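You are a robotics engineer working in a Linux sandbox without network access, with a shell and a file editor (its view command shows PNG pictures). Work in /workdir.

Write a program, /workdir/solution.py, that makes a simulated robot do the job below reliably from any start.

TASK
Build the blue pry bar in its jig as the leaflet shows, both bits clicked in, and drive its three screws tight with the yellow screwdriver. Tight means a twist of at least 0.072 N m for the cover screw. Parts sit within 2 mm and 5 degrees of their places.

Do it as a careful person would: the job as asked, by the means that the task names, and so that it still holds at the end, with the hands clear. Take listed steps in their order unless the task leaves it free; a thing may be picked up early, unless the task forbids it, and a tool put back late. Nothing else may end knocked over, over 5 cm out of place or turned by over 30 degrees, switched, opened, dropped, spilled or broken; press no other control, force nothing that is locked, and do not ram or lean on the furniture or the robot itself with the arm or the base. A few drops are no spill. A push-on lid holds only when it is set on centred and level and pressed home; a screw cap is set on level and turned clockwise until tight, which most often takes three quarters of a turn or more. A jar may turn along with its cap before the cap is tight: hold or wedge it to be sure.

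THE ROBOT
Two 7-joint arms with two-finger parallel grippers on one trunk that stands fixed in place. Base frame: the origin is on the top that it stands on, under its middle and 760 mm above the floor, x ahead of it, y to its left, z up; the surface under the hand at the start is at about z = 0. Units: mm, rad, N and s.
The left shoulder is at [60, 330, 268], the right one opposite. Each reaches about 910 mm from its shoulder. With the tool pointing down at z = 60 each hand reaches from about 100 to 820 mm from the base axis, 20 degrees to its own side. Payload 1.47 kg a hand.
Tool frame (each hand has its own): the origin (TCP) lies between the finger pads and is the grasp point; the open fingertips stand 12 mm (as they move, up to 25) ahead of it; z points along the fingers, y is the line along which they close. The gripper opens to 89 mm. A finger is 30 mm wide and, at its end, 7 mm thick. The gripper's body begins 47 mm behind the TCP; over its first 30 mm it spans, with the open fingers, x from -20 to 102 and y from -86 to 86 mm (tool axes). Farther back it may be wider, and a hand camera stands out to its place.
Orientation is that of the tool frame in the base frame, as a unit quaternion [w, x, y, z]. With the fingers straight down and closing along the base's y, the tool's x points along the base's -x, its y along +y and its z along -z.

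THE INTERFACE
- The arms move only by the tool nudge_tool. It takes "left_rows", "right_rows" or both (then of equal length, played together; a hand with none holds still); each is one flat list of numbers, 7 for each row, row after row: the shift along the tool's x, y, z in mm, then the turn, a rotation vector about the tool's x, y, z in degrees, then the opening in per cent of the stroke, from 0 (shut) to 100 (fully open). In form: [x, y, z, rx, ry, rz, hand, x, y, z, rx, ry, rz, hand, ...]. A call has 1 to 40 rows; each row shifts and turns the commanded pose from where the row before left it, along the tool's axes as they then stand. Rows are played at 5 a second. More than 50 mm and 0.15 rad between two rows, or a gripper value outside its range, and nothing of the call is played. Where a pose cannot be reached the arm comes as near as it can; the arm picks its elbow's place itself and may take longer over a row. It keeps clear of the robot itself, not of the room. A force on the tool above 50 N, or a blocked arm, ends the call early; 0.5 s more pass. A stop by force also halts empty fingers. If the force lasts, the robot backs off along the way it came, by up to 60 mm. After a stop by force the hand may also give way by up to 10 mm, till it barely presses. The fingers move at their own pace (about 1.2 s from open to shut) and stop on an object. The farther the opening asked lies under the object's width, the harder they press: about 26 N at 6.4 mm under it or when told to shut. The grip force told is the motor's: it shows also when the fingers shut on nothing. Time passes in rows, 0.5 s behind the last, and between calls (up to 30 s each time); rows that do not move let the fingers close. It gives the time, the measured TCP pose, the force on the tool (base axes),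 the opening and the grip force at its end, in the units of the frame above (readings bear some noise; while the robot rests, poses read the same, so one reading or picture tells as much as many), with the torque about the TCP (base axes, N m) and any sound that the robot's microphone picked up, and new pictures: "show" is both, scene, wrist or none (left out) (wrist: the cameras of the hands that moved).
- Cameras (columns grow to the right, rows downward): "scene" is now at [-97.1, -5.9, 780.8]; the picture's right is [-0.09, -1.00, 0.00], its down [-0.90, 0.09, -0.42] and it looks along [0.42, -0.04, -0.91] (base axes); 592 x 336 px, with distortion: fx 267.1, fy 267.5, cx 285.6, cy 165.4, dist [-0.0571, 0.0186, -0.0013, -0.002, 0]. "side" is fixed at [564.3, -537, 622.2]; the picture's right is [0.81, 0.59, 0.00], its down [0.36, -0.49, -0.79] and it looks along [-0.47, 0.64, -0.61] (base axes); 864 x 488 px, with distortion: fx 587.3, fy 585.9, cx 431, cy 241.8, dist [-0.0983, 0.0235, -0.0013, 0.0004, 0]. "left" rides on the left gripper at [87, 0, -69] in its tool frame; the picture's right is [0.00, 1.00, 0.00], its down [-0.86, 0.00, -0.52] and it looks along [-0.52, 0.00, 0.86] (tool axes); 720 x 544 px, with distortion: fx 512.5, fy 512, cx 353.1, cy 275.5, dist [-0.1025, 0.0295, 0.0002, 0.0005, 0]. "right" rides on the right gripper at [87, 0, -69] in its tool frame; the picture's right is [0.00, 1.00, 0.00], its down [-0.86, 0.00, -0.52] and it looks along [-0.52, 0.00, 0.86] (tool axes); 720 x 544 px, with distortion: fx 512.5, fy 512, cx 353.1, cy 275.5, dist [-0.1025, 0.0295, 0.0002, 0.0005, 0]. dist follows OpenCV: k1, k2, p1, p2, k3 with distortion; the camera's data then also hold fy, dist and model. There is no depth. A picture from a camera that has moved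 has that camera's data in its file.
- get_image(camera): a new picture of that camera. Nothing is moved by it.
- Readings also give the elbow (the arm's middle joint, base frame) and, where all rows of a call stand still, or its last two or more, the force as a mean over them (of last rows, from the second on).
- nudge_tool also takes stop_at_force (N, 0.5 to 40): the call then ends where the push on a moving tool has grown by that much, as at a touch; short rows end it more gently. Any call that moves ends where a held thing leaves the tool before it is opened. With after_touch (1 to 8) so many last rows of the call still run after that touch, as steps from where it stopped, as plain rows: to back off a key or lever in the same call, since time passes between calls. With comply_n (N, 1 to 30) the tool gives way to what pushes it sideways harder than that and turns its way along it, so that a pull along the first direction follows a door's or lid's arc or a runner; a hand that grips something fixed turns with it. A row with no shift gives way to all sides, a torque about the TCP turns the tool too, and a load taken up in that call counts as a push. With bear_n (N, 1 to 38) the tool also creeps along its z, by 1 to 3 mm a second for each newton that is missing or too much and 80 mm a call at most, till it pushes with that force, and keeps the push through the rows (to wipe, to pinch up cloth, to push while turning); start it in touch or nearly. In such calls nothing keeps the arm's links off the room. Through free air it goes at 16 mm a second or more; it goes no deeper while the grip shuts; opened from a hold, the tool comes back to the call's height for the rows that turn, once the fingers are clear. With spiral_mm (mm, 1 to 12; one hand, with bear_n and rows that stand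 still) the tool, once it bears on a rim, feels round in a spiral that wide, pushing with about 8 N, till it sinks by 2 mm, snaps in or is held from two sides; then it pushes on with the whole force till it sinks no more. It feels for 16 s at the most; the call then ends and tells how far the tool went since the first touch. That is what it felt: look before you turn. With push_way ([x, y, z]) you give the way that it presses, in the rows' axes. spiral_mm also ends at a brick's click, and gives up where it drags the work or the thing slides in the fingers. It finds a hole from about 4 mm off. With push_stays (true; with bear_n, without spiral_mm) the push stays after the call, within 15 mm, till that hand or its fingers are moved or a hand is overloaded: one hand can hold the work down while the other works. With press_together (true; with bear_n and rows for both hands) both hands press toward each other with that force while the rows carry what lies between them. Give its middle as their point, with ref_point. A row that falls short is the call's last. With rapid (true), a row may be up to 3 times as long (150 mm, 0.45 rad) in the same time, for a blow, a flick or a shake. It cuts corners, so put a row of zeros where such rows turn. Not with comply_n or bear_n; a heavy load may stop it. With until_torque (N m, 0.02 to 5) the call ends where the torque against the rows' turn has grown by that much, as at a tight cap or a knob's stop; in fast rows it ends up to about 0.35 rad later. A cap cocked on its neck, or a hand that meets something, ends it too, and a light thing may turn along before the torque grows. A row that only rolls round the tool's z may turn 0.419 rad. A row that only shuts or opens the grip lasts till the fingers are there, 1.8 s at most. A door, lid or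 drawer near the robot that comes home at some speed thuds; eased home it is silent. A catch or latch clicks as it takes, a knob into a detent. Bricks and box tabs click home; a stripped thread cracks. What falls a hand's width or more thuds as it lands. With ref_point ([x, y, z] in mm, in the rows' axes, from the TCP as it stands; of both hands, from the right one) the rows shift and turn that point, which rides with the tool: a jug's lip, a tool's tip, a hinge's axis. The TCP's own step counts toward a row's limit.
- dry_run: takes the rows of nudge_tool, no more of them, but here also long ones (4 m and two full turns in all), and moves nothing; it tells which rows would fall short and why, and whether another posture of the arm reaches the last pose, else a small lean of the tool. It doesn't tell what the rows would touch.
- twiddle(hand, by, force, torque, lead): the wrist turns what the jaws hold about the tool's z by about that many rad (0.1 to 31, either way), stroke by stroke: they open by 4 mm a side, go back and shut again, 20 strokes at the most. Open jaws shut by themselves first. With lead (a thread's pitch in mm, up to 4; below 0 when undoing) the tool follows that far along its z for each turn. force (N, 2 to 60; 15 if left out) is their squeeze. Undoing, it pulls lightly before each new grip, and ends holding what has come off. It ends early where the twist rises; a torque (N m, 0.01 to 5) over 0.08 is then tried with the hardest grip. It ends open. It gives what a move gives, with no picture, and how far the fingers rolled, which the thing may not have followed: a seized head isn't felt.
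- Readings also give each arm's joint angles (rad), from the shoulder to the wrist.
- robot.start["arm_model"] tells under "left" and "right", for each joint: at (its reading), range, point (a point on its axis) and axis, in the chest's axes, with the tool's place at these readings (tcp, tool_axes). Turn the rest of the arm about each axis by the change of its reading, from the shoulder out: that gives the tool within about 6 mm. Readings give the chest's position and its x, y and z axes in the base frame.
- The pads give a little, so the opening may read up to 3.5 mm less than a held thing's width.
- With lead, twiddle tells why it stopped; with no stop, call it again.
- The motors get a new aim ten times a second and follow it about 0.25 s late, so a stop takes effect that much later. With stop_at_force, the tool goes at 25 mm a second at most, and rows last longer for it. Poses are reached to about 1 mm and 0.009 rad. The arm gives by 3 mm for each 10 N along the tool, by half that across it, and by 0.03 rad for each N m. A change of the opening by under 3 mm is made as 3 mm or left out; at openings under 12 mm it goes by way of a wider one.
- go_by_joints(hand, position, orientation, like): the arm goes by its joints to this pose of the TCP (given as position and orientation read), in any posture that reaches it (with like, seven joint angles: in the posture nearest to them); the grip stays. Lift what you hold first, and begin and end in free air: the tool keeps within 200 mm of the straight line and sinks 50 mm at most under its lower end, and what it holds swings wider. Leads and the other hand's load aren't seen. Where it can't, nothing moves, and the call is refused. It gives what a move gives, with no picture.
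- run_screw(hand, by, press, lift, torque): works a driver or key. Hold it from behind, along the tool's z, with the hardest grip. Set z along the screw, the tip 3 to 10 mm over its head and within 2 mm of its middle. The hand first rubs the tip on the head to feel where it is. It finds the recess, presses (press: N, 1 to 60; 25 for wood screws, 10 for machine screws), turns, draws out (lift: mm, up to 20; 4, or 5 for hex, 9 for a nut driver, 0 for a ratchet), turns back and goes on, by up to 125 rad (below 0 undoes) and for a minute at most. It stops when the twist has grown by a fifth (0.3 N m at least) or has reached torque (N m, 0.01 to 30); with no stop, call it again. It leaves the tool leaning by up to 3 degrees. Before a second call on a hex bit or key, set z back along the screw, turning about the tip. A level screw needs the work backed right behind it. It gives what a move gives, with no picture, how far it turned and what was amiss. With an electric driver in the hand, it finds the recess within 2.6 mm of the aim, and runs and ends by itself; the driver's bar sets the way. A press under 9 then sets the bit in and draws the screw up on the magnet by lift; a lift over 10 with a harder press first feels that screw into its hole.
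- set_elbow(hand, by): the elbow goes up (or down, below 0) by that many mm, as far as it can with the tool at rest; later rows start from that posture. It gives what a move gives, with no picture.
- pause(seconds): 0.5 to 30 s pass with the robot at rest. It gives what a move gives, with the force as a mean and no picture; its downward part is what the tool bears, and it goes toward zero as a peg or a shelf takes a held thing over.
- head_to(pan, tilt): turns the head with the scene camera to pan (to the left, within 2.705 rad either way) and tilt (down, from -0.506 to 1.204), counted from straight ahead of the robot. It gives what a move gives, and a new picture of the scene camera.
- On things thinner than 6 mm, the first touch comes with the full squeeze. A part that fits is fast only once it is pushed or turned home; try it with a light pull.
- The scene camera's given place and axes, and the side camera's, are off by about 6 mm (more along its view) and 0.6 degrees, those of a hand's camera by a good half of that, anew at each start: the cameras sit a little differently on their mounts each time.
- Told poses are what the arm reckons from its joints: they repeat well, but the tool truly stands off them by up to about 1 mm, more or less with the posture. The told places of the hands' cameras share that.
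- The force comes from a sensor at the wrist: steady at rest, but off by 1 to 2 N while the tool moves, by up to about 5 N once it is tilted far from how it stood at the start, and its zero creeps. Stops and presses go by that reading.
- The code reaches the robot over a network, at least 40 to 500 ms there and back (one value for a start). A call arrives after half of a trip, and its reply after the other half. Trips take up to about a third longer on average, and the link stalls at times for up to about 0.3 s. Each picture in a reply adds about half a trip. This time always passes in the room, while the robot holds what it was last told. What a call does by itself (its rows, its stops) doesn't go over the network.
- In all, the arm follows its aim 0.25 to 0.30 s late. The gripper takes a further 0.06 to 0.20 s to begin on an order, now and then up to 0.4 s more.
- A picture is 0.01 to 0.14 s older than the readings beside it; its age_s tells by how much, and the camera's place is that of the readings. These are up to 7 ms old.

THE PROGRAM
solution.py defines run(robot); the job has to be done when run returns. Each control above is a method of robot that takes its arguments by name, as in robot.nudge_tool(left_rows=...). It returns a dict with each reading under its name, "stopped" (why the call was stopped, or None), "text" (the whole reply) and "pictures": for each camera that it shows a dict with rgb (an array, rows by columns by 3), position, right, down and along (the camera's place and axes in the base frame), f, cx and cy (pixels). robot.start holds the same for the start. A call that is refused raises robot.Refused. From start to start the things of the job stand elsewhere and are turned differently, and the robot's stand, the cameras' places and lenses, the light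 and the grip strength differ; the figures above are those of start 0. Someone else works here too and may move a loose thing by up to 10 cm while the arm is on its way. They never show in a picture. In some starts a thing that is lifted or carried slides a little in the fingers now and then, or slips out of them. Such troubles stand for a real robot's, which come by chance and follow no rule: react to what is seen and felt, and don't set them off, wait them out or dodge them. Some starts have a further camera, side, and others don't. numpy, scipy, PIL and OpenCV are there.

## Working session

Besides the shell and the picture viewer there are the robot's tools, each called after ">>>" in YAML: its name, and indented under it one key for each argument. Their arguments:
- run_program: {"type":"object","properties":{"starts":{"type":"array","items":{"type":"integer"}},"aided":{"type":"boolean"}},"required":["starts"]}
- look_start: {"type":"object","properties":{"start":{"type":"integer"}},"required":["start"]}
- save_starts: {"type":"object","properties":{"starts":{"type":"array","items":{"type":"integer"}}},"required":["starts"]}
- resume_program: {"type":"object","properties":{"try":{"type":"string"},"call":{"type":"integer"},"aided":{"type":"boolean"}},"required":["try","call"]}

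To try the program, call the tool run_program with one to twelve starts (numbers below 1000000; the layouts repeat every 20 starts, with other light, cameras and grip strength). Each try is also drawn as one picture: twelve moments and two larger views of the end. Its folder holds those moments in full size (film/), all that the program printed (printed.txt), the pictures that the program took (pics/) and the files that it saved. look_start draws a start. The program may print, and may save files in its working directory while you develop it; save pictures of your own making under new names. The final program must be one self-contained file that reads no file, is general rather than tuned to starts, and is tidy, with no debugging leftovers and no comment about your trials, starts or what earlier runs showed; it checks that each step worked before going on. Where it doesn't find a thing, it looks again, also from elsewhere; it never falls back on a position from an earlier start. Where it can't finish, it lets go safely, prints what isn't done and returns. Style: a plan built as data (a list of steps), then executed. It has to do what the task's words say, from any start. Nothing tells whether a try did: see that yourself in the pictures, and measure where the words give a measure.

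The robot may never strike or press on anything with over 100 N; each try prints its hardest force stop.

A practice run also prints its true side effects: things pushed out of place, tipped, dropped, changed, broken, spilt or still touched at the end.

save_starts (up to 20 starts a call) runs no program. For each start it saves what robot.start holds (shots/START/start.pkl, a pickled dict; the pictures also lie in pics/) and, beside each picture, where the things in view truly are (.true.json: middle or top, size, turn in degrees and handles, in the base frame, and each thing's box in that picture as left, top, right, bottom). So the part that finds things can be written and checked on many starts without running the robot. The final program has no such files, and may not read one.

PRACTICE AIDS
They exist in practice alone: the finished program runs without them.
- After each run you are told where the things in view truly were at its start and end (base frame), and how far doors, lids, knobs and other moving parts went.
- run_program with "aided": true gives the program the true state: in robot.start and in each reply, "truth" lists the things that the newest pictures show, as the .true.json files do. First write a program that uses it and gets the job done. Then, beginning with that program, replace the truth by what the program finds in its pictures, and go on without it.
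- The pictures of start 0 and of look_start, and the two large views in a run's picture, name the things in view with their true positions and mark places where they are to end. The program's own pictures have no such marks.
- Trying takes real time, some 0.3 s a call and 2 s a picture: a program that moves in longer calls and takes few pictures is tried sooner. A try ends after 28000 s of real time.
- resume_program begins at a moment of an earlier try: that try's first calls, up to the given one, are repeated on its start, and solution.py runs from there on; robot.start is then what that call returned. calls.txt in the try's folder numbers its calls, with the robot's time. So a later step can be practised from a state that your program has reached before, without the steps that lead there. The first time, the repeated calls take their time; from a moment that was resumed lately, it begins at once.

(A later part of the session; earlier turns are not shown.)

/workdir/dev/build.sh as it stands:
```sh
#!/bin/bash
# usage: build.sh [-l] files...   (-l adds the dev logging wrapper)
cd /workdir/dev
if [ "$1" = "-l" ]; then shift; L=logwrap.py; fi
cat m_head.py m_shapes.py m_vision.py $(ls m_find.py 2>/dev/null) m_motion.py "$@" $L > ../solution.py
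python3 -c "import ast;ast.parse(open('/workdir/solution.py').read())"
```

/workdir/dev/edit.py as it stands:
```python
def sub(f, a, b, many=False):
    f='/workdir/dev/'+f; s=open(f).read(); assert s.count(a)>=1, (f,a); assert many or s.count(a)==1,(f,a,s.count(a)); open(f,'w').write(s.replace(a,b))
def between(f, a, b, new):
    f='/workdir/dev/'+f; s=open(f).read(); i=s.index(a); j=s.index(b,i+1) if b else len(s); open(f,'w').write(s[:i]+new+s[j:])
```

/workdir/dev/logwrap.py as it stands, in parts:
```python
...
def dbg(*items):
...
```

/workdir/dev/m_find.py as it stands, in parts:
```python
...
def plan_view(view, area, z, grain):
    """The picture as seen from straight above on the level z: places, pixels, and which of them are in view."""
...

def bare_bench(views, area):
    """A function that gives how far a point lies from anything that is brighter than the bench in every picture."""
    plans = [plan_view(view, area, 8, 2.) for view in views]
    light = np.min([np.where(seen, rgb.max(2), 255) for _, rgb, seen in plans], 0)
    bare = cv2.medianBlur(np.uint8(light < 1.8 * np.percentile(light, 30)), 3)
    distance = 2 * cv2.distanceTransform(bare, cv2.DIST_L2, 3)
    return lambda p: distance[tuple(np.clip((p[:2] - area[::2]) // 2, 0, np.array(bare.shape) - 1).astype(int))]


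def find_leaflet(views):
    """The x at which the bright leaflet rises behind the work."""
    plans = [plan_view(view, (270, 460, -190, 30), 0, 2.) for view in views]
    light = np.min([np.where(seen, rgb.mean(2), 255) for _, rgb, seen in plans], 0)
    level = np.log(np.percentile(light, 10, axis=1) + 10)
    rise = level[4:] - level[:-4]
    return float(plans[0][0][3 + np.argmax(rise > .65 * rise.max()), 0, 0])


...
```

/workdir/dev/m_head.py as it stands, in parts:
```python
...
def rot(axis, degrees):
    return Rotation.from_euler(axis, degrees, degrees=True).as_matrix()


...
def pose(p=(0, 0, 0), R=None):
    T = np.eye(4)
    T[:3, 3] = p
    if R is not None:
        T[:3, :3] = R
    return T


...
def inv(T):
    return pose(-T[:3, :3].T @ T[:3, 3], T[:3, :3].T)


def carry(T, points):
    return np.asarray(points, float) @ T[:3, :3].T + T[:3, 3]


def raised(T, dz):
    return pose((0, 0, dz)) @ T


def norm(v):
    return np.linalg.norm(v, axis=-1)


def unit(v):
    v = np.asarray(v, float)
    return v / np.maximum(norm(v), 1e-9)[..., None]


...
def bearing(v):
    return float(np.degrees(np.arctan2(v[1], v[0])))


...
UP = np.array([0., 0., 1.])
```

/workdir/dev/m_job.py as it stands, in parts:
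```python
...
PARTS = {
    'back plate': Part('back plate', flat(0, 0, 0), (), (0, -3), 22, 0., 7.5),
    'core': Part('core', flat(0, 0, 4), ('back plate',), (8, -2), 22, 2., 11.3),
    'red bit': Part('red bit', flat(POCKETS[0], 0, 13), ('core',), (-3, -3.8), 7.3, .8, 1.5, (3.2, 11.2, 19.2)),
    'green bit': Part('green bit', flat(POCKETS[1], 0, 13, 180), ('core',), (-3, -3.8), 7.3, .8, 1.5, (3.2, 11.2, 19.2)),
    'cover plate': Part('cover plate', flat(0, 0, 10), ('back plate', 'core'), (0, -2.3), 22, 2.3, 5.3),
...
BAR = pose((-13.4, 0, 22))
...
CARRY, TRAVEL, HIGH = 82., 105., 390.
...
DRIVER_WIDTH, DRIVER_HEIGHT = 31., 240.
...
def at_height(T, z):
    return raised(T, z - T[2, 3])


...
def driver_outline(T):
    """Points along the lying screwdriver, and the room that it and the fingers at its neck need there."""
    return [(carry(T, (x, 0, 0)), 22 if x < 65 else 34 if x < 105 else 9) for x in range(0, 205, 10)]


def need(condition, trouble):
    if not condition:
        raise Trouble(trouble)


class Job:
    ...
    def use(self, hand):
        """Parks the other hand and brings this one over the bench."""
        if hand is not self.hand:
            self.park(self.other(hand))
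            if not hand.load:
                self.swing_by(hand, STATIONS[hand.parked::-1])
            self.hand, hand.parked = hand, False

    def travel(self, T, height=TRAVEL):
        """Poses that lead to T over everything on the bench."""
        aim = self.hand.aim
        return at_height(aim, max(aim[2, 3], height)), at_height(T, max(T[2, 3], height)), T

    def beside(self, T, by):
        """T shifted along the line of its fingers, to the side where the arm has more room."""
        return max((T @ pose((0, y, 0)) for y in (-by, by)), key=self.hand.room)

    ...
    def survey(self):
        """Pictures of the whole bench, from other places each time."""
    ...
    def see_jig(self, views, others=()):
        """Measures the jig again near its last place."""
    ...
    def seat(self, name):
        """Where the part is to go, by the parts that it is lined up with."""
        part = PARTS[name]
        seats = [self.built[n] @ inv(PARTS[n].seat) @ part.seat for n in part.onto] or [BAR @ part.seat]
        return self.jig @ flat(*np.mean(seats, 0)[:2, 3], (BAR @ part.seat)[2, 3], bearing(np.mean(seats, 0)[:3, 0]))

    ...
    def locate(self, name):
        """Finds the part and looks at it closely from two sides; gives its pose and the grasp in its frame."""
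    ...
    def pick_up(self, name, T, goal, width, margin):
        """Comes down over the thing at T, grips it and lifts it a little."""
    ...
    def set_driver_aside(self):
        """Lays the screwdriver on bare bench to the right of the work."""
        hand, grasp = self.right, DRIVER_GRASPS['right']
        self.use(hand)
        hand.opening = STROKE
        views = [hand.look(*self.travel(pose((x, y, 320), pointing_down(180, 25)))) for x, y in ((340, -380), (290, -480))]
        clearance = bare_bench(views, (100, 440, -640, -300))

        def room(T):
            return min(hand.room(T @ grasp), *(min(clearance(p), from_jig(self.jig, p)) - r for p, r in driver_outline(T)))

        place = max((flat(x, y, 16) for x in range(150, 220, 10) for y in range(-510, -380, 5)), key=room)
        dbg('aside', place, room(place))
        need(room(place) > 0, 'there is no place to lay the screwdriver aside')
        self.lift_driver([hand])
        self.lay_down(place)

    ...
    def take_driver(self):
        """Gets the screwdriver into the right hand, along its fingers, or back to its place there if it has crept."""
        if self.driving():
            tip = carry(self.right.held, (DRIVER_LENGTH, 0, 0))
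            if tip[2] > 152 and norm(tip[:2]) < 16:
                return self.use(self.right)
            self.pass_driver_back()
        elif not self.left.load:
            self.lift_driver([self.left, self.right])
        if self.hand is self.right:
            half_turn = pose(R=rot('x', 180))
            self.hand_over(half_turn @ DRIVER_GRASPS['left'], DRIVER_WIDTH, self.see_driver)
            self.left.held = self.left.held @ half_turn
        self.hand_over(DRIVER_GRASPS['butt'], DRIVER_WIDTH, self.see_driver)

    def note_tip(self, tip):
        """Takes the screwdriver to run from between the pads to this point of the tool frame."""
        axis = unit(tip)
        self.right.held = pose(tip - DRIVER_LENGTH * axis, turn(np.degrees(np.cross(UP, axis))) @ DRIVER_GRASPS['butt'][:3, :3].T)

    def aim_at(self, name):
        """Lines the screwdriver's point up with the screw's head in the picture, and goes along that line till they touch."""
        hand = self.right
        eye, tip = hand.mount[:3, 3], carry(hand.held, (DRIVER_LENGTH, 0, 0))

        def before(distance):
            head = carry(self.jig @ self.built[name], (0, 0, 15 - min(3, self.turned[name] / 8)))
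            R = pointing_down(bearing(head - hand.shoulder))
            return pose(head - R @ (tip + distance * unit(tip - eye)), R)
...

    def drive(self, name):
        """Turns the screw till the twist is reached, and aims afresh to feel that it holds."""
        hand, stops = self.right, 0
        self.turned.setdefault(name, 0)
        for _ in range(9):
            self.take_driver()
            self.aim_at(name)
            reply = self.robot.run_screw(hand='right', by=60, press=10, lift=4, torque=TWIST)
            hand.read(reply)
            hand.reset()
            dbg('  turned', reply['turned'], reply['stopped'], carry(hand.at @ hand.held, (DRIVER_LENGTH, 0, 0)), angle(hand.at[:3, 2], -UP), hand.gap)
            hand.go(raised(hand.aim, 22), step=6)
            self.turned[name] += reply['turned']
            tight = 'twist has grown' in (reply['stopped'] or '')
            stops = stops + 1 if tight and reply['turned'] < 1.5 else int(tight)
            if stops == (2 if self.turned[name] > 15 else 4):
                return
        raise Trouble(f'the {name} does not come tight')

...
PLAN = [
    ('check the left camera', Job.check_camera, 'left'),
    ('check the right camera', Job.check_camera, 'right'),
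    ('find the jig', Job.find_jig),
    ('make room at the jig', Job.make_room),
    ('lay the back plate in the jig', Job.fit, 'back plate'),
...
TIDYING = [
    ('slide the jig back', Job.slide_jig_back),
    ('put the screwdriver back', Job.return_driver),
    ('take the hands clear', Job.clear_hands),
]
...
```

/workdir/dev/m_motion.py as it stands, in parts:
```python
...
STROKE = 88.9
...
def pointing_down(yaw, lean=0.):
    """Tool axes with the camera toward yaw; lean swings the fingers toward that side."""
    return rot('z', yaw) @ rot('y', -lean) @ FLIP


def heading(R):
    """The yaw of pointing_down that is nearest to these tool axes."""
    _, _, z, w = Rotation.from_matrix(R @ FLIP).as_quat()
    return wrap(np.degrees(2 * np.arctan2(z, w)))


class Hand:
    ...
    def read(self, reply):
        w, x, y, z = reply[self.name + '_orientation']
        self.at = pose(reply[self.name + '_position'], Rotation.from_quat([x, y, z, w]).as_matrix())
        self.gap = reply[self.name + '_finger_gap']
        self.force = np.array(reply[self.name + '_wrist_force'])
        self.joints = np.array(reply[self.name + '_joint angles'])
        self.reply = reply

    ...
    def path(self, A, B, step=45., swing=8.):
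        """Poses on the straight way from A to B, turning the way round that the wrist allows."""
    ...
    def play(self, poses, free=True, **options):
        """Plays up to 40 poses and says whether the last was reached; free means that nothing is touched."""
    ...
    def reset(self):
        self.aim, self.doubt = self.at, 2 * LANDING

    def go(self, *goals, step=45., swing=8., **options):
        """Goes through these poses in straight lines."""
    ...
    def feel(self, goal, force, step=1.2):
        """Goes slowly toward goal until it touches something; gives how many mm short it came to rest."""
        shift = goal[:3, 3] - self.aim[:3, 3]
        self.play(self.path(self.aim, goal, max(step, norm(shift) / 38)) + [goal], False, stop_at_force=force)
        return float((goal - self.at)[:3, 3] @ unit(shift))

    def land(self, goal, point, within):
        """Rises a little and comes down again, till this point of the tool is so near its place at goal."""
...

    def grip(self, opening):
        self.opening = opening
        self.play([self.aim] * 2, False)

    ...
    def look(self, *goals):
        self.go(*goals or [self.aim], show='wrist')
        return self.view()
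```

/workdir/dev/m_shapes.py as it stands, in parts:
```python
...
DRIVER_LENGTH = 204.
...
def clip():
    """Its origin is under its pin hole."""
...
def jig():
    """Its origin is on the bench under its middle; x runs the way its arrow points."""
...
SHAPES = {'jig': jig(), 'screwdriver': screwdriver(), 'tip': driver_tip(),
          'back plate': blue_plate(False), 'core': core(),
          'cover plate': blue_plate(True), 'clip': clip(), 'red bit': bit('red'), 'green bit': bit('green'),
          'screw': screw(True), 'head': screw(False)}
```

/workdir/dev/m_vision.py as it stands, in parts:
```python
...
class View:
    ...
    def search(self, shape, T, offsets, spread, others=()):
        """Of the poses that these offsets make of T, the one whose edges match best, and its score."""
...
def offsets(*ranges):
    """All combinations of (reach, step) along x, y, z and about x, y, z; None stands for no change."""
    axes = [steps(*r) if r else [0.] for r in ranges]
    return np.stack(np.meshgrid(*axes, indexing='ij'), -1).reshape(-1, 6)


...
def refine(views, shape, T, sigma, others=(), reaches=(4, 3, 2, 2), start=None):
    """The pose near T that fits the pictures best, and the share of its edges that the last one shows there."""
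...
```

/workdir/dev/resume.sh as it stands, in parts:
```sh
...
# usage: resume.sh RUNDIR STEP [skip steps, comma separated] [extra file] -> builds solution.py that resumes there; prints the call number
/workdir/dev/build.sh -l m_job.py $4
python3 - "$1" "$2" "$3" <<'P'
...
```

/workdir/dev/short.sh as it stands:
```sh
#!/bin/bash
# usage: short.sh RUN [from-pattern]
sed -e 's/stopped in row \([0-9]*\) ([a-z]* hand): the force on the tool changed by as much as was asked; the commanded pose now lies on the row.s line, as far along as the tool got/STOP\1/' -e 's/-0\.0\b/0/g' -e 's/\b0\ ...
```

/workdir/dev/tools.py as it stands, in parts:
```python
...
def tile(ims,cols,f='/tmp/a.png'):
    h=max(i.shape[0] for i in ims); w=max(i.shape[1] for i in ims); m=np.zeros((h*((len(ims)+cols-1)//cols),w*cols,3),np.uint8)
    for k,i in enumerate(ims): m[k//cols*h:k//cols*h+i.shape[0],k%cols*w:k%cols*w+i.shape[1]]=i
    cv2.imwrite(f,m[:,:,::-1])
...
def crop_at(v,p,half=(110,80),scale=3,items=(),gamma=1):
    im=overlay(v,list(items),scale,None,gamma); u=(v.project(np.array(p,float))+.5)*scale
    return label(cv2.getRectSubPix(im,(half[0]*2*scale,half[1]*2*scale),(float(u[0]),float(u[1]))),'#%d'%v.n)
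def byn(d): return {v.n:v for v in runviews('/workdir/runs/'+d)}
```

```bash
cd /workdir; dev/short.sh 029_start104 . 150 | head -20;  dev/short.sh 029_start110 . 150 | grep aside | head -3; for s in 113 101; do echo == $s; grep TROUBLE runs/029_start$s/dbg.txt; dev/short.sh 029_start$s "step 15" 150; done
```

```text
#0 == step 0 ('left',) cpu 0
#9 calibrated left 0.95 [1.5 0.2 0.9|0 0 -0.1]
#9 leaflet 318.00
#9 == step 1 ('right',) cpu 1
#18 calibrated right 0.86 [-2.2 2.5 -0.6|0 0 0]
#18 leaflet 320.00
#18 == step 2 find_jig cpu 1
#18 jig 1.47 [185.6 -249.9 0.9|-1.0 0.1 -90.0] 0.53 [183.4 -250.0 -8.3|-0.1 0 89.7]
#18 == step 3 make_room cpu 3
#18 shift None
#20 aside [150.0 -510.0 16.0|0 0 0] -18.720001
#20 TROUBLE there is no place to lay the screwdriver aside
#26 jig 0.95 [185.5 -250.4 0.5|-0.8 -0.2 -89.8] 0.95 [185.5 -250.4 0.5|-0.8 -0.2 -89.8]
#26 shift None
#28 aside [150.0 -510.0 16.0|0 0 0] -18.720001
#28 TROUBLE there is no place to lay the screwdriver aside
#34 jig 1.00 [186.0 -250.2 0.4|-0.9 -0.1 -90.0] 0.95 [186.0 -250.2 0.4|-0.9 -0.1 -90.0]
#34 shift None
#36 aside [160.0 -430.0 16.0|0 0 0] -21.9642
#36 TROUBLE there is no place to lay the screwdriver aside
#18 aside [150.0 -475.0 16.0|0 0 0] -12.4142
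#18 TROUBLE there is no place to lay the screwdriver aside
#26 aside [150.0 -460.0 16.0|0 0 0] -14.577
== 113
#204 TROUBLE the right hand stopped short: out of reach
#276 TROUBLE the right hand stopped short: out of reach
#166 == step 15 ('rear screw',) cpu 56
#166 screwdriver survey 0.73 [328.8 -110.5 14.5|0 0.4 -91.8] 0.39 [322.8 -214.9 8.2|0 0 83.5] 0.38 [314.3 -110.5 10.1|0 -0.5 -85.9] 0.27 [338.4 -213.1
#173   first 0.65 [329.8 -110.1 17.8|0 0.6 -91.1] 0.21 [326.2 -209.8 10.6|0 -0.1 89.5]
#174   second 0.51 [329.6 -109.8 18.1|0 2.0 -90.8]
#178   gripped 1.06 29.70 [-0.8, 0.3, -0.1]
#179 meeting left 56.42 [274.4 24.6 177.0|179.9 44.0 79.8]
#184   driver 0.49 [1.2 0.4 0|0 0.4 -0.2]
#187   taken 33.70 [0.4, 0, 1.0]
#195   tip 0.69 [-5.8, 1.4, 174.2] [-1.3, 0.5, 174.2]
#195   jig 0.78 [234.8 -149.0 -0.8|0 0 -89.7]
#196   tip 0.53 [-1.3, 1.3, 174.2] [-5.8, 1.4, 174.2]
#196   jig 0.78 [234.2 -149.5 -0.6|0 0 -89.8]
#197   tip 0.60 [-2.8, 1.3, 174.2] [-1.3, 1.3, 174.2]
#197   jig 0.76 [234.0 -149.5 -0.9|0 0 -89.8]
#198   tip 0.71 [-3.6, 1.3, 174.2] [-2.8, 1.3, 174.2]
#198   jig 0.78 [234.2 -149.4 -0.7|0 0 -89.8]
#200   touched -1.18 [0.1, 0.2, 0.8] [-4.3, 1.1, 175.3]
#202   turned 16.39 None [226.2, -78.3, 43.7] 3.33 33.30
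#204 TROUBLE the right hand stopped short: out of reach
#210 jig 1.16 [233.0 -150.5 0.1|-0.7 -0.2 -89.8] 0.79 [233.0 -150.6 -0.1|-0.7 -0.2 -89.9]
#211   tip 0.84 [-12.4, -1.0, 175.3] [-4.0, 1.3, 175.3]
#211   jig 0.80 [234.9 -149.6 -0.5|0 0 -89.8]
#212   tip 0.73 [-12.3, -1.0, 175.3] [-12.4, -1.0, 175.3]
#212   jig 0.78 [234.5 -149.4 -0.8|0 0 -89.8]
#217   touched 0.57 [0.3, -0.1, 0.6] [-12.6, -1.7, 174.8]
#220   turned 8.54 the twist has grown [235.6, -66.9, 36.7] 5.37 33.30
#222   tip 0.76 [-18.3, -1.4, 174.8] [-12.1, -1.0, 174.8]
#222   jig 0.79 [234.6 -149.5 -1.0|0 0 -89.9]
#223   tip 0.82 [-14.5, -1.2, 174.8] [-18.3, -1.4, 174.8]
#223   jig 0.77 [234.6 -149.3 -0.7|0 0 -90.0]
#224   tip 0.78 [-16.0, -1.3, 174.8] [-14.5, -1.2, 174.8]
#224   jig 0.78 [234.8 -149.4 -0.5|0 0 -90.0]
#225   tip 0.78 [-18.3, -1.3, 174.8] [-16.0, -1.3, 174.8]
#225   jig 0.79 [234.5 -149.5 -0.6|0 0 -90.0]
#227   touched 1.28 [-0.4, -0.7, 0.7] [-16.7, -1.7, 174.0]
#230   turned 0.07 the twist has grown [234.6, -71.0, 37.5] 5.28 33.30
#231 == step 16 ('middle screw',) cpu 68
#231 meeting right 47.25 [266.1 -23.2 205.5|-180.0 -47.9 80.0]
#236   driver 0.64 [-0.2 -0.9 0.8|0 -0.6 0.1]
#239   taken 28.70 [-1.1, -0.6, 0.6]
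#246 meeting left 54.72 [274.2 23.9 175.5|-179.9 44.9 80.1]
#251   driver 0.58 [-1.4 0.4 0|0 0.1 0]
#254   taken 33.30 [0.3, -0.2, 0.4]
#262   tip 0.82 [-2.4, -1.6, 173.2] [-0.7, -1.0, 173.2]
#262   jig 0.80 [234.7 -149.3 -0.5|0 0 -89.9]
#263   tip 0.78 [0.8, -1.3, 173.2] [-2.4, -1.6, 173.2]
#263   jig 0.80 [234.5 -149.1 -0.4|0 0 -89.9]
#264   tip 0.82 [-5.1, -1.6, 173.2] [0.8, -1.3, 173.2]
#264   jig 0.78 [234.7 -149.6 -0.5|0 0 -89.9]
#265   tip 0.64 [-1.2, -1.4, 173.2] [-5.1, -1.6, 173.2]
#265   jig 0.78 [234.8 -149.7 -0.1|0 0 -90.0]
#270   touched -0.52 [0, 0.5, -0.2] [-2.1, -1.5, 173.9]
#274   turned 11.10 None [229.5, -129.8, 44.2] 1.62 32.70
#276 TROUBLE the right hand stopped short: out of reach
#282 jig 1.55 [233.4 -151.2 -0.6|-0.6 -0.5 -89.8] 0.83 [233.4 -151.2 -0.7|-0.7 -0.5 -89.8]
#283   tip 0.82 [-7.9, -1.9, 173.7] [-1.4, -1.5, 173.7]
#283   jig 0.78 [234.6 -149.6 -0.2|0 0 -89.9]
#284   tip 0.80 [-3.1, -1.5, 173.7] [-7.9, -1.9, 173.7]
#284   jig 0.79 [234.5 -149.4 -0.2|0 0 -89.9]
#285   tip 0.82 [-7.9, -1.8, 173.7] [-3.1, -1.5, 173.7]
#285   jig 0.77 [234.5 -149.1 -0.6|0 0 -89.8]
#286   tip 0.71 [-5.7, -1.3, 173.7] [-7.9, -1.8, 173.7]
#286   jig 0.79 [234.4 -149.1 -0.4|0 0 -89.8]
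#288   touched 0.03 [0.4, -0.5, 0.1] [-5.9, -2.5, 173.5]
#291   turned 13.81 the twist has grown [236.5, -121.5, 37.3] 3.39 32.70
#293   tip 0.73 [-8.9, -1.9, 173.7] [-5.7, -1.3, 173.7]
#293   jig 0.79 [234.8 -149.9 -0.3|0 0 -90.0]
#294   tip 0.80 [-8.8, -1.9, 173.7] [-8.9, -1.9, 173.7]
#294   jig 0.78 [234.6 -149.5 -0.2|0 0 -89.9]
#298   touched 0.67 [0, 0.1, 0.1] [-9.2, -1.9, 173.1]
#300   turned 0.07 the twist has grown [235.8, -125.5, 37.4] 3.19 32.30
#301 == step 17 ('front screw',) cpu 80
#302   tip 0.87 [-10.5, -1.1, 173.0] [-8.6, -1.9, 173.0]
#302   jig 0.76 [234.8 -149.3 0|0 0 -89.8]
#303   tip 0.89 [-7.9, -0.9, 173.0] [-10.5, -1.1, 173.0]
#303   jig 0.76 [235.1 -149.1 0|0 0 -89.9]
#304   tip 0.87 [-10.5, -1.0, 173.0] [-7.9, -0.9, 173.0]
#304   jig 0.74 [235.0 -149.1 0.2|0 0.1 -89.9]
#305   tip 0.84 [-8.3, -1.0, 173.0] [-10.5, -1.0, 173.0]
#305   jig 0.78 [235.0 -149.6 0.1|0 0 -89.9]
#308   touched 0.44 [0.2, -0.1, 0.4] [-8.9, -1.2, 172.8]
#310   turned 15.46 None [233.1, -211.0, 43.9] 3.33 32.00
#312   tip 0.89 [-8.9, -0.4, 172.6] [-8.2, -1.0, 172.6]
#312   jig 0.76 [234.6 -149.5 0.1|-0.1 0.1 -89.9]
#314   touched 0.06 [0.1, -0.1, 0.4] [-9.9, -0.4, 172.2]
#317   turned 9.30 the twist has grown [237.9, -208.2, 37.4] 4.28 32.00
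#319   tip 0.87 [-13.8, -0.4, 172.6] [-8.9, -0.4, 172.6]
#319   jig 0.73 [235.0 -149.3 0|-0.1 0 -89.9]
#320   tip 0.73 [-8.8, -0.3, 172.6] [-13.8, -0.4, 172.6]
#320   jig 0.75 [235.2 -149.2 -0.1|-0.1 0 -89.9]
#321   tip 0.87 [-13.7, -0.4, 172.6] [-8.8, -0.3, 172.6]
#321   jig 0.72 [235.1 -149.3 0.1|-0.1 0.1 -89.9]
#322   tip 0.78 [-11.8, -0.3, 172.6] [-13.7, -0.4, 172.6]
#322   jig 0.74 [234.6 -149.2 0|-0.1 0 -89.9]
#324   touched 0.87 [0.2, -0.2, 0.3] [-12.0, -0.6, 171.7]
#326   turned 0.05 the twist has grown [235.7, -208.2, 38.1] 4.43 32.00
#327 == step 18 slide_jig_back cpu 84
#327 == step 19 return_driver cpu 84
#327 meeting right 50.07 [266.1 -22.6 204.3|-180.0 -46.9 80.0]
#332   driver 0.59 [-0.3 0.2 0.6|0 0.8 0]
#335   taken 28.40 [-0.9, -0.2, 0.4]
#351 screwdriver survey 0.78 [335.9 -106.8 14.7|0 1.1 -91.4] 0.40 [330.9 -201.7 27.6|0 0.1 89.4] 0.30 [419.1 -93.3 22.6|0 0 -172.1] 0.26 [421.3 -116.0
#351   home [-3.0 6.3 -3.5|0 -0.9 -0.6]
#351 == step 20 clear_hands cpu 85
== 101
#218 TROUBLE the right hand stopped short: out of reach
#254 TROUBLE the right hand stopped short: out of reach
#186 == step 15 ('rear screw',) cpu 52
#186 screwdriver survey 0.89 [334.4 -157.1 3.8|-0.1 0.5 -87.4] 0.37 [336.7 -249.7 27.9|0 -0.2 97.8] 0.32 [416.8 -138.5 19.3|0 0 -169.6] 0.23 [419.2 -1
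#187   first 0.72 [332.5 -154.2 15.7|-0.1 0.2 -87.3] 0.15 [337.9 -253.5 10.4|0 0 90.2]
#188   second 0.68 [332.1 -154.4 17.6|-0.1 2.5 -87.0]
#192   gripped 1.00 29.60 [-0.6, 0.1, 0.2]
#193 meeting left 57.07 [274.6 24.7 177.3|179.7 43.7 79.6]
#198   driver 0.50 [0.8 0.5 -0.1|0 0 -0.4]
#201   taken 33.20 [1.6, -0.4, 1.2]
#209   tip 0.89 [-4.3, -0.3, 173.8] [-1.3, -0.3, 173.8]
#209   jig 0.78 [236.4 -199.6 -0.1|-0.1 0 -89.7]
#210   tip 0.89 [-3.8, -0.3, 173.8] [-4.3, -0.3, 173.8]
#210   jig 0.79 [236.1 -199.7 -0.2|-0.1 0 -89.8]
#213   touched -0.62 [0.7, -0.1, 0.3] [-5.1, -0.2, 174.5]
#216   turned 11.94 None [231.9, -123.8, 44.8] 2.56 33.20
#218 TROUBLE the right hand stopped short: out of reach
#224 jig 1.16 [234.9 -200.2 -3.2|-1.1 -0.3 -89.8] 0.85 [234.9 -200.3 -3.3|-1.1 -0.3 -89.8]
#225   tip 0.89 [-7.7, -0.6, 174.4] [-4.0, -0.3, 174.4]
#225   jig 0.81 [236.1 -199.5 -0.1|0 0 -89.7]
#226   tip 0.82 [-4.1, -0.6, 174.4] [-7.7, -0.6, 174.4]
#226   jig 0.80 [236.3 -199.8 -0.3|0 0 -89.6]
#227   tip 0.78 [-7.6, -0.6, 174.4] [-4.1, -0.6, 174.4]
#227   jig 0.79 [236.4 -199.7 -0.1|0 0 -89.6]
#228   tip 0.67 [-4.8, -0.6, 174.4] [-7.6, -0.6, 174.4]
#228   jig 0.80 [236.4 -199.8 -0.3|0 0 -89.6]
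#230   touched -1.71 [1.0, 0.5, 0.3] [-5.3, -1.1, 176.3]
#232   turned 12.69 the twist has grown [237.1, -116.0, 35.7] 3.03 33.20
#234   tip 0.76 [-11.0, -0.6, 176.0] [-5.4, -0.6, 176.0]
#234   jig 0.79 [236.2 -199.1 -0.4|0 0 -89.9]
#235   tip 0.78 [-7.8, -0.3, 176.0] [-11.0, -0.6, 176.0]
#235   jig 0.81 [236.0 -199.3 -0.6|0 0 -90.0]
#236   tip 0.82 [-5.4, -0.3, 176.0] [-7.8, -0.3, 176.0]
#236   jig 0.79 [236.0 -199.2 -0.5|0 0 -90.0]
#237   tip 0.67 [-10.8, -0.6, 176.0] [-5.4, -0.3, 176.0]
#237   jig 0.80 [235.9 -199.5 -0.6|0 0 -90.0]
#239   touched 2.11 [0.4, 1.1, 0.1] [-10.8, 0, 173.9]
#241   turned 0.07 the twist has grown [237.2, -121.9, 37.5] 3.05 33.20
#242 == step 16 ('middle screw',) cpu 64
#243   tip 0.58 [-11.1, 0.2, 174.1] [-10.0, -0.5, 174.1]
#243   jig 0.80 [236.0 -199.4 -0.1|0.1 0.1 -89.9]
#244   tip 0.69 [-7.1, 0.3, 174.1] [-11.1, 0.2, 174.1]
#244   jig 0.83 [235.5 -199.5 0.1|0.1 0.1 -89.9]
#245   tip 0.80 [-13.6, 0.4, 174.1] [-7.1, 0.3, 174.1]
#245   jig 0.82 [235.5 -199.4 0.2|0 0.1 -89.9]
#246   tip 0.62 [-9.2, 0.2, 174.1] [-13.6, 0.4, 174.1]
#246   jig 0.82 [235.6 -199.4 0.1|0 0.1 -89.9]
#250   touched 1.92 [0.7, 0.3, 0.4] [-9.8, 0.3, 172.0]
#252   turned 12.29 None [229.3, -178.6, 44.1] 4.28 32.90
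#254 TROUBLE the right hand stopped short: out of reach
#260 jig 1.27 [235.0 -199.7 -0.7|0.1 0.1 -90.0] 0.85 [234.6 -201.0 -3.4|-0.3 -0.4 -89.9]
#261   tip 0.60 [-13.3, 0.1, 172.3] [-8.5, 0.2, 172.3]
#261   jig 0.80 [235.9 -199.4 -0.1|0.1 0 -89.8]
#262   tip 0.69 [-13.2, 0, 172.3] [-13.3, 0.1, 172.3]
#262   jig 0.81 [236.3 -199.4 0|0.1 0 -89.9]
#264   touched 0.89 [1.0, 0.8, 0.2] [-13.1, 0.4, 171.6]
#267   turned 14.31 the twist has grown [237.5, -169.7, 37.8] 6.39 32.90
#269   tip 0.80 [-17.6, 0, 171.4] [-12.9, 0, 171.4]
#269   jig 0.81 [235.8 -199.5 0.1|0.1 0.1 -89.8]
#270   tip 0.82 [-14.0, 0.1, 171.4] [-17.6, 0, 171.4]
#270   jig 0.81 [235.8 -199.7 -0.1|0.1 0.1 -89.9]
#271   tip 0.64 [-10.0, 0.4, 171.4] [-14.0, 0.1, 171.4]
#271   jig 0.82 [235.7 -199.6 0.1|0.1 0 -89.9]
#272   tip 0.69 [-17.6, 0.1, 171.4] [-10.0, 0.4, 171.4]
#272   jig 0.80 [236.2 -199.4 0|0.1 0.1 -89.9]
#274   touched 0.85 [1.0, 0.9, 0.1] [-17.4, 0, 170.6]
#277   turned 0.07 the twist has grown [237.5, -176.3, 37.8] 6.37 32.50
#278 == step 17 ('front screw',) cpu 75
#278 meeting right 47.65 [266.1 -22.1 204.4|180.0 -47.9 80.0]
#283   driver 0.67 [0.4 0.9 0.7|0 0.4 -0.5]
#286   taken 28.90 [0.5, -0.8, -0.1]
#293 meeting left 54.73 [274.3 23.7 176.2|179.8 44.9 79.7]
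#298   driver 0.60 [-0.3 -0.1 -0.1|0 0.4 0.1]
#301   taken 32.50 [2.8, -0.5, 0.3]
#309   tip 0.89 [-1.8, -1.0, 174.3] [-0.8, 0.4, 174.3]
#309   jig 0.79 [235.6 -199.7 -0.1|0.1 0 -89.9]
#310   tip 0.87 [-1.5, -1.1, 174.3] [-1.8, -1.0, 174.3]
#310   jig 0.80 [235.5 -200.2 -0.3|0.1 0 -90.0]
#313   touched 0.07 [0.8, 0.5, 0.4] [-2.0, -0.3, 174.4]
#317   turned 10.19 None [234.7, -259.4, 44.5] 1.42 31.90
#319   tip 0.87 [-2.3, 0.3, 174.2] [-1.5, -1.1, 174.2]
#319   jig 0.78 [235.8 -199.7 0.1|0 0 -89.9]
#320   tip 0.84 [1.0, 0.3, 174.2] [-2.3, 0.3, 174.2]
#320   jig 0.79 [235.6 -199.7 -0.1|0 0 -90.0]
#321   tip 0.89 [-2.2, 0.3, 174.2] [1.0, 0.3, 174.2]
#321   jig 0.78 [235.8 -200.1 -0.2|0 0 -90.0]
#322   tip 0.89 [-2.2, 0.3, 174.2] [-2.2, 0.3, 174.2]
#322   jig 0.79 [236.0 -200.2 -0.1|0 0 -90.0]
#324   touched 0.84 [1.7, 1.0, -0.2] [-2.5, 0.8, 173.3]
#326   turned 13.74 the twist has grown [237.9, -258.8, 37.4] 1.49 31.50
#328   tip 0.89 [-4.0, 0.2, 173.4] [-1.9, 0.3, 173.4]
#328   jig 0.76 [235.6 -200.0 -0.4|0 0 -90.2]
#329   tip 0.73 [-2.0, 0.3, 173.4] [-4.0, 0.2, 173.4]
#329   jig 0.74 [235.9 -199.9 -0.2|0 0 -90.2]
#330   tip 0.89 [-4.0, 0.2, 173.4] [-2.0, 0.3, 173.4]
#330   jig 0.74 [235.5 -199.9 -0.3|0 0 -90.2]
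#331   tip 0.84 [-4.0, 0.3, 173.4] [-4.0, 0.2, 173.4]
#331   jig 0.74 [235.8 -199.7 -0.3|0 0 -90.2]
#333   touched 0.38 [2.1, 0.3, -0.7] [-4.4, 0.2, 173.1]
#336   turned 0.07 the twist has grown [236.2, -258.2, 37.7] 1.46 31.50
#337 == step 18 slide_jig_back cpu 80
#337 == step 19 return_driver cpu 80
#337 meeting right 53.10 [265.9 -23.2 204.1|180.0 -45.6 80.0]
#342   driver 0.70 [-0.9 1.4 0.1|0 0.8 0]
#345   taken 28.30 [-0.7, -0.4, 0]
#361 screwdriver survey 1.06 [336.9 -156.8 13.4|0.1 1.1 -88.2] 0.41 [335.1 -260.0 14.6|0 0.2 87.5] 0.10 [226.9 -191.6 19.5|0 -0.1 85.0] 0.09 [248.6 -1
#361   home [2.8 4.6 -4.1|0.2 -1.4 -1.2]
#361 == step 20 clear_hands cpu 82
```

View /workdir/runs/029_start113/film.png

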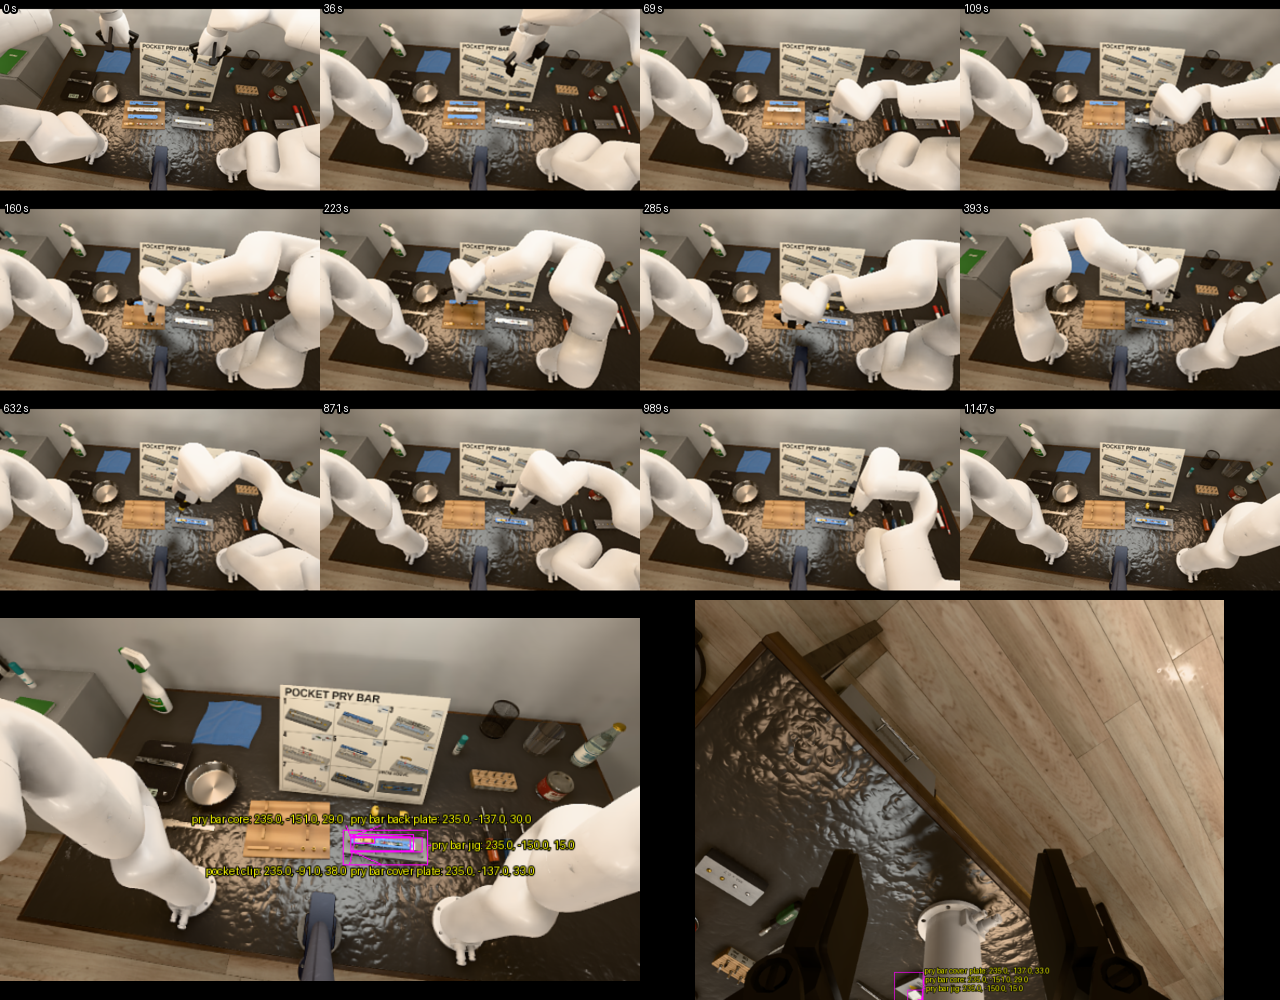

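```bash
cd /workdir; cat > /tmp/t.py <<'P'
exec(open('/workdir/dev/tools.py').read())
ims=[]
V=byn('029_start101')
for n,tip in ((225,(-7.7,-.6,174.4)),(226,(-4.1,-.6,174.4)),(234,(-11,-.6,176)),(235,(-7.8,-.3,176)),(236,(-5.4,-.3,176)),(237,(-10.8,-.6,176))):
    v=V[n]; T=v.tool@pose(tip); ims.append(crop_at(v,T[:3,3],(26,36),4,[(SHAPES['tip'],T)]))
row=np.hstack(ims); ims=[row]
V=byn('029_start104'); vs=[V[19],V[20]]
area=(100,440,-640,-300)
plans=[plan_view(v,area,8,2.) for v in vs]
light=np.min([np.where(seen,rgb.max(2),255) for _,rgb,seen in plans],0)
print(np.percentile(light,[10,30,50,70]))
bare=cv2.medianBlur(np.uint8(light<1.8*np.percentile(light,30)),3)
f=lambda a:cv2.resize(np.uint8(a if a.ndim==3 else np.dstack([a]*3))[::-1,::-1],None,fx=1.8,fy=1.8)
ims.append(np.hstack([f(plans[0][1]*plans[0][2][...,None]),f(plans[1][1]*plans[1][2][...,None]),f(light),f(bare*255)]))
tile(ims,1)
P
python3 /tmp/t.py
```

```text
[45.84027176 54.0209095  63.65115166 92.54821167]
```

View /tmp/a.png

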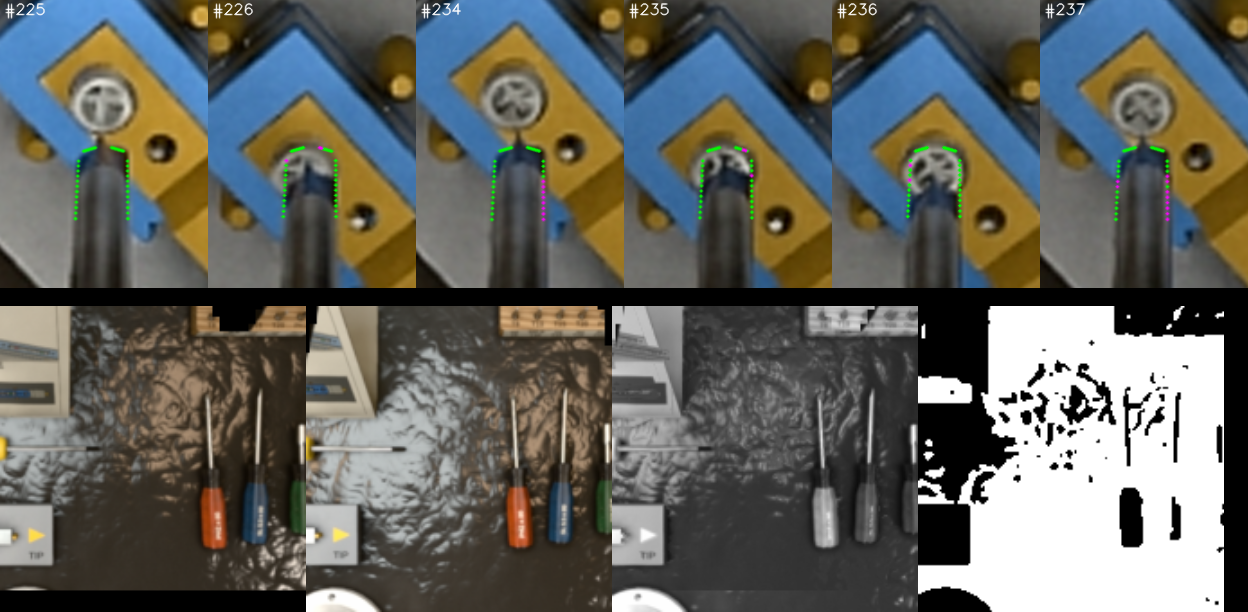

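```bash
cd /workdir; cat > /tmp/e.py <<'P'
exec(open('/workdir/dev/edit.py').read())
J='m_job.py'
between(J,"    def aim_at(self","    def drive(self",'''    def sighting(self, point, tip, distance):
        """The right hand's pose at which its camera sees this point in line with the tip, so far behind it."""
        hand = self.right
        R = pointing_down(bearing(point - hand.shoulder))
        return pose(point - R @ (tip + distance * unit(tip - hand.mount[:3, 3])), R)

    def see_tip(self):
        """Where the screwdriver's point is in the tool frame, from its outline against the bare top of the jig."""
        hand = self.right
        tip = carry(hand.held, (DRIVER_LENGTH, 0, 0))
        for _ in range(3):
            over = self.sighting(carry(self.jig, (-18, 22, 16)), tip, 45)
            view = hand.look(*self.travel(over, over[2, 3]))
            need(hand.gap > DRIVER_WIDTH - 6, 'the screwdriver has left the fingers')
            T = view.search(SHAPES['tip'], view.tool @ pose(tip * UP), offsets((28, .4), (4, .4), None, None, None, None), 1)[0]
            T, share = refine([view], SHAPES['tip'], T, (1, 1, .01, .01, .01, .01), reaches=(2, 2))
            dbg('  tip', share, (inv(view.tool) @ T)[:3, 3], tip)
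            need(share > .4, "the screwdriver's point is not in sight")
            last, tip = tip, (inv(view.tool) @ T)[:3, 3]
            self.note_tip(tip)
            self.see_jig([view], [(SHAPES['screwdriver'], view.tool @ hand.held)])
            if norm(tip - last) < 5:
                break
        return tip

    def aim_at(self, name):
        """Brings the point over the screw: it goes along the camera's line of sight to the head, so a touch tells its depth."""
        hand, tip = self.right, self.see_tip()

        def before(distance):
            return self.sighting(carry(self.jig @ self.built[name], (0, 0, 15 - min(3, self.turned[name] / 8))), tip, distance)

        view = hand.look(before(20))
        self.see_jig([view], [(SHAPES['screwdriver'], view.tool @ hand.held)])
        hand.go(before(14))
        hand.land(before(14), tip, .6)
        beyond = 26 - hand.feel(before(-26), 3.5)
        dbg('  touched', beyond, hand.force, carry(inv(hand.at) @ before(0), tip))
        need(hand.reply['stopped'], f'the screwdriver does not meet the {name}')
        tip = tip - beyond * unit(tip - hand.mount[:3, 3])
        self.note_tip(tip)
        hand.go(raised(before(0), 7))
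        hand.land(raised(before(0), 7), tip, .7)

''')
sub(J,"            hand.go(raised(hand.aim, 22), step=6)\n            self.turned[name] += reply['turned']\n",
"            self.turned[name] += reply['turned']\n            hand.go(raised(hand.aim, 22), step=6)\n            hand.unwind()\n")
sub(J,"norm(tip[:2]) < 16","norm(tip[:2]) < 18")
sub('m_motion.py',"    def grip(self, opening):",'''    def unwind(self):
        """Rolls the wrist half way back from wherever a turn has left it."""
        roll = self.side * np.degrees(self.joints[6]) / 2
        self.play([self.aim @ pose(R=rot('z', roll * t)) for t in (.2, .4, .6, .8, 1, 1)])

    def grip(self, opening):''')
sub(J,"pose((x, y, 320), pointing_down(180, 25)))) for x, y in ((340, -380), (290, -480))]","pose((280, y, 320), pointing_down(-90, 25)))) for y in (-300, -440, -580)]")
sub(J,"for p, r in driver_outline(T)))","for p, r in driver_outline(T)[:11]))")
sub(J,"return min(hand.room(T @ grasp), *(","return min(hand.room(T @ grasp) + 10, *(")
between('m_find.py',"def bare_bench","def find_leaflet",'''def bare_bench(views, area):
    """A function that gives how far a point lies from any broad patch that is brighter than the bench in all pictures."""
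    plans = [plan_view(view, area, 8, 2.) for view in views]
    light = np.min([np.where(seen, rgb.max(2), 255) for _, rgb, seen in plans], 0)
    taken = cv2.morphologyEx(np.uint8(light > 1.8 * np.percentile(light, 30)), cv2.MORPH_OPEN, np.ones((5, 5), np.uint8))
    distance = 2 * cv2.distanceTransform(1 - taken, cv2.DIST_L2, 3)
    return lambda p: distance[tuple(np.clip((p[:2] - area[::2]) // 2, 0, np.array(taken.shape) - 1).astype(int))]


''')
P
python3 /tmp/e.py; cat > dev/x_drop.py <<'P'


def x_drop(job, name, k):
    rng = np.random.default_rng(int(job.robot.start['pictures']['left']['rgb'].sum()) + k)
    part = PARTS[name]
    T, grasp = job.locate(name)
    job.missed += [(part.kind, T)] * 5
    hand = job.hand
    job.pick_up(name, T, T @ grasp, part.width, 10)
    goal = raised(job.seat(name) @ inv(hand.held), 30)
    poses = []
    for G in job.travel(goal, CARRY)[:2]:
        poses += hand.path(poses[-1] if poses else hand.aim, G, 30)
    n = min(len(poses) - 1, int(rng.integers(2, 6)))
    poses = poses[:n + 3]
    rows = np.array(hand.rows(hand.aim, poses)[hand.name + '_rows']).reshape(-1, 7)
    rows[n:, 6] = 100 * (part.width + 8) / STROKE
    hand.read(job.robot.nudge_tool(**{hand.name + '_rows': [float(v) for v in rows.ravel()]}))
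    hand.reset(); hand.load = None; hand.opening = STROKE
    at = poses[n][:3, 3]
    R = pointing_down(heading(hand.aim[:3, :3]))
    hand.look(*job.travel(pose((*at[:2], 170), R) @ pose((50, 0, 0))))
    tn = {v[0]: a for a, v in TN.items()}[part.kind]
    for t in hand.reply['truth']:
        if t['name'] == tn:
            dbg('DROP', name, at, t['centre'], 'yaw', t['yaw'], 'tilt', t['tilt'], t['foot_top_z'], t['size'])
    ts = [t for t in hand.reply['truth'] if t['name'] == tn and norm(np.array(t['centre'][:2]) - at[:2]) < 150]
    if ts:
        t = max(ts, key=lambda t: t['tilt'] - norm(np.array(t['centre'][:2]) - at[:2]) / 100)
        over = max((pose((*t['centre'][:2], TRAVEL), pointing_down(t['yaw'] + a)) @ pose((10 if part.width > 20 else -30, 0, 0)) for a in (0, 180)), key=hand.room)
        try:
            hand.look(*job.travel(job.beside(over, 40)))
            hand.opening = part.width + 20
            hand.look(at_height(over @ pose((-10 if part.width > 20 else 30, 0, 0)), t['foot_top_z'][1] + 55))
        except Trouble:
            pass


def x_survey(job, name):
    job.use(getattr(job, name)); job.survey()


TN={'pry bar back plate':('back plate',0,0),'pry bar core':('core',13.5,0),'pry bar cover plate':('cover plate',0,0),'pocket clip':('clip',8.4,0),'red banded bit':('red bit',0,3.2),'green banded bit':('green bit',0,3.2),'cover screw':('screw',0,0)}
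Job.make_room = lambda *a: None
Job.seat = lambda self, name: self.jig @ BAR @ PARTS[name].seat
PLAN[3:] = [('drop', x_drop, n, k) for k, n in enumerate(['front screw', 'middle screw', 'rear screw', 'green bit', 'red bit', 'clip'])] + \
    [('s', x_survey, 'right')] + [('drop', x_drop, n, k) for k, n in enumerate(['back plate', 'core', 'cover plate'], 7)] + [('s', x_survey, 'right'), ('s', x_survey, 'left')]
TIDYING[:] = []
TRIES = 2
_co = carry_out
def carry_out(job, *step):
    _co(job, *step)
P
dev/build.sh -l m_job.py x_drop.py
```

```text
(no output)
```

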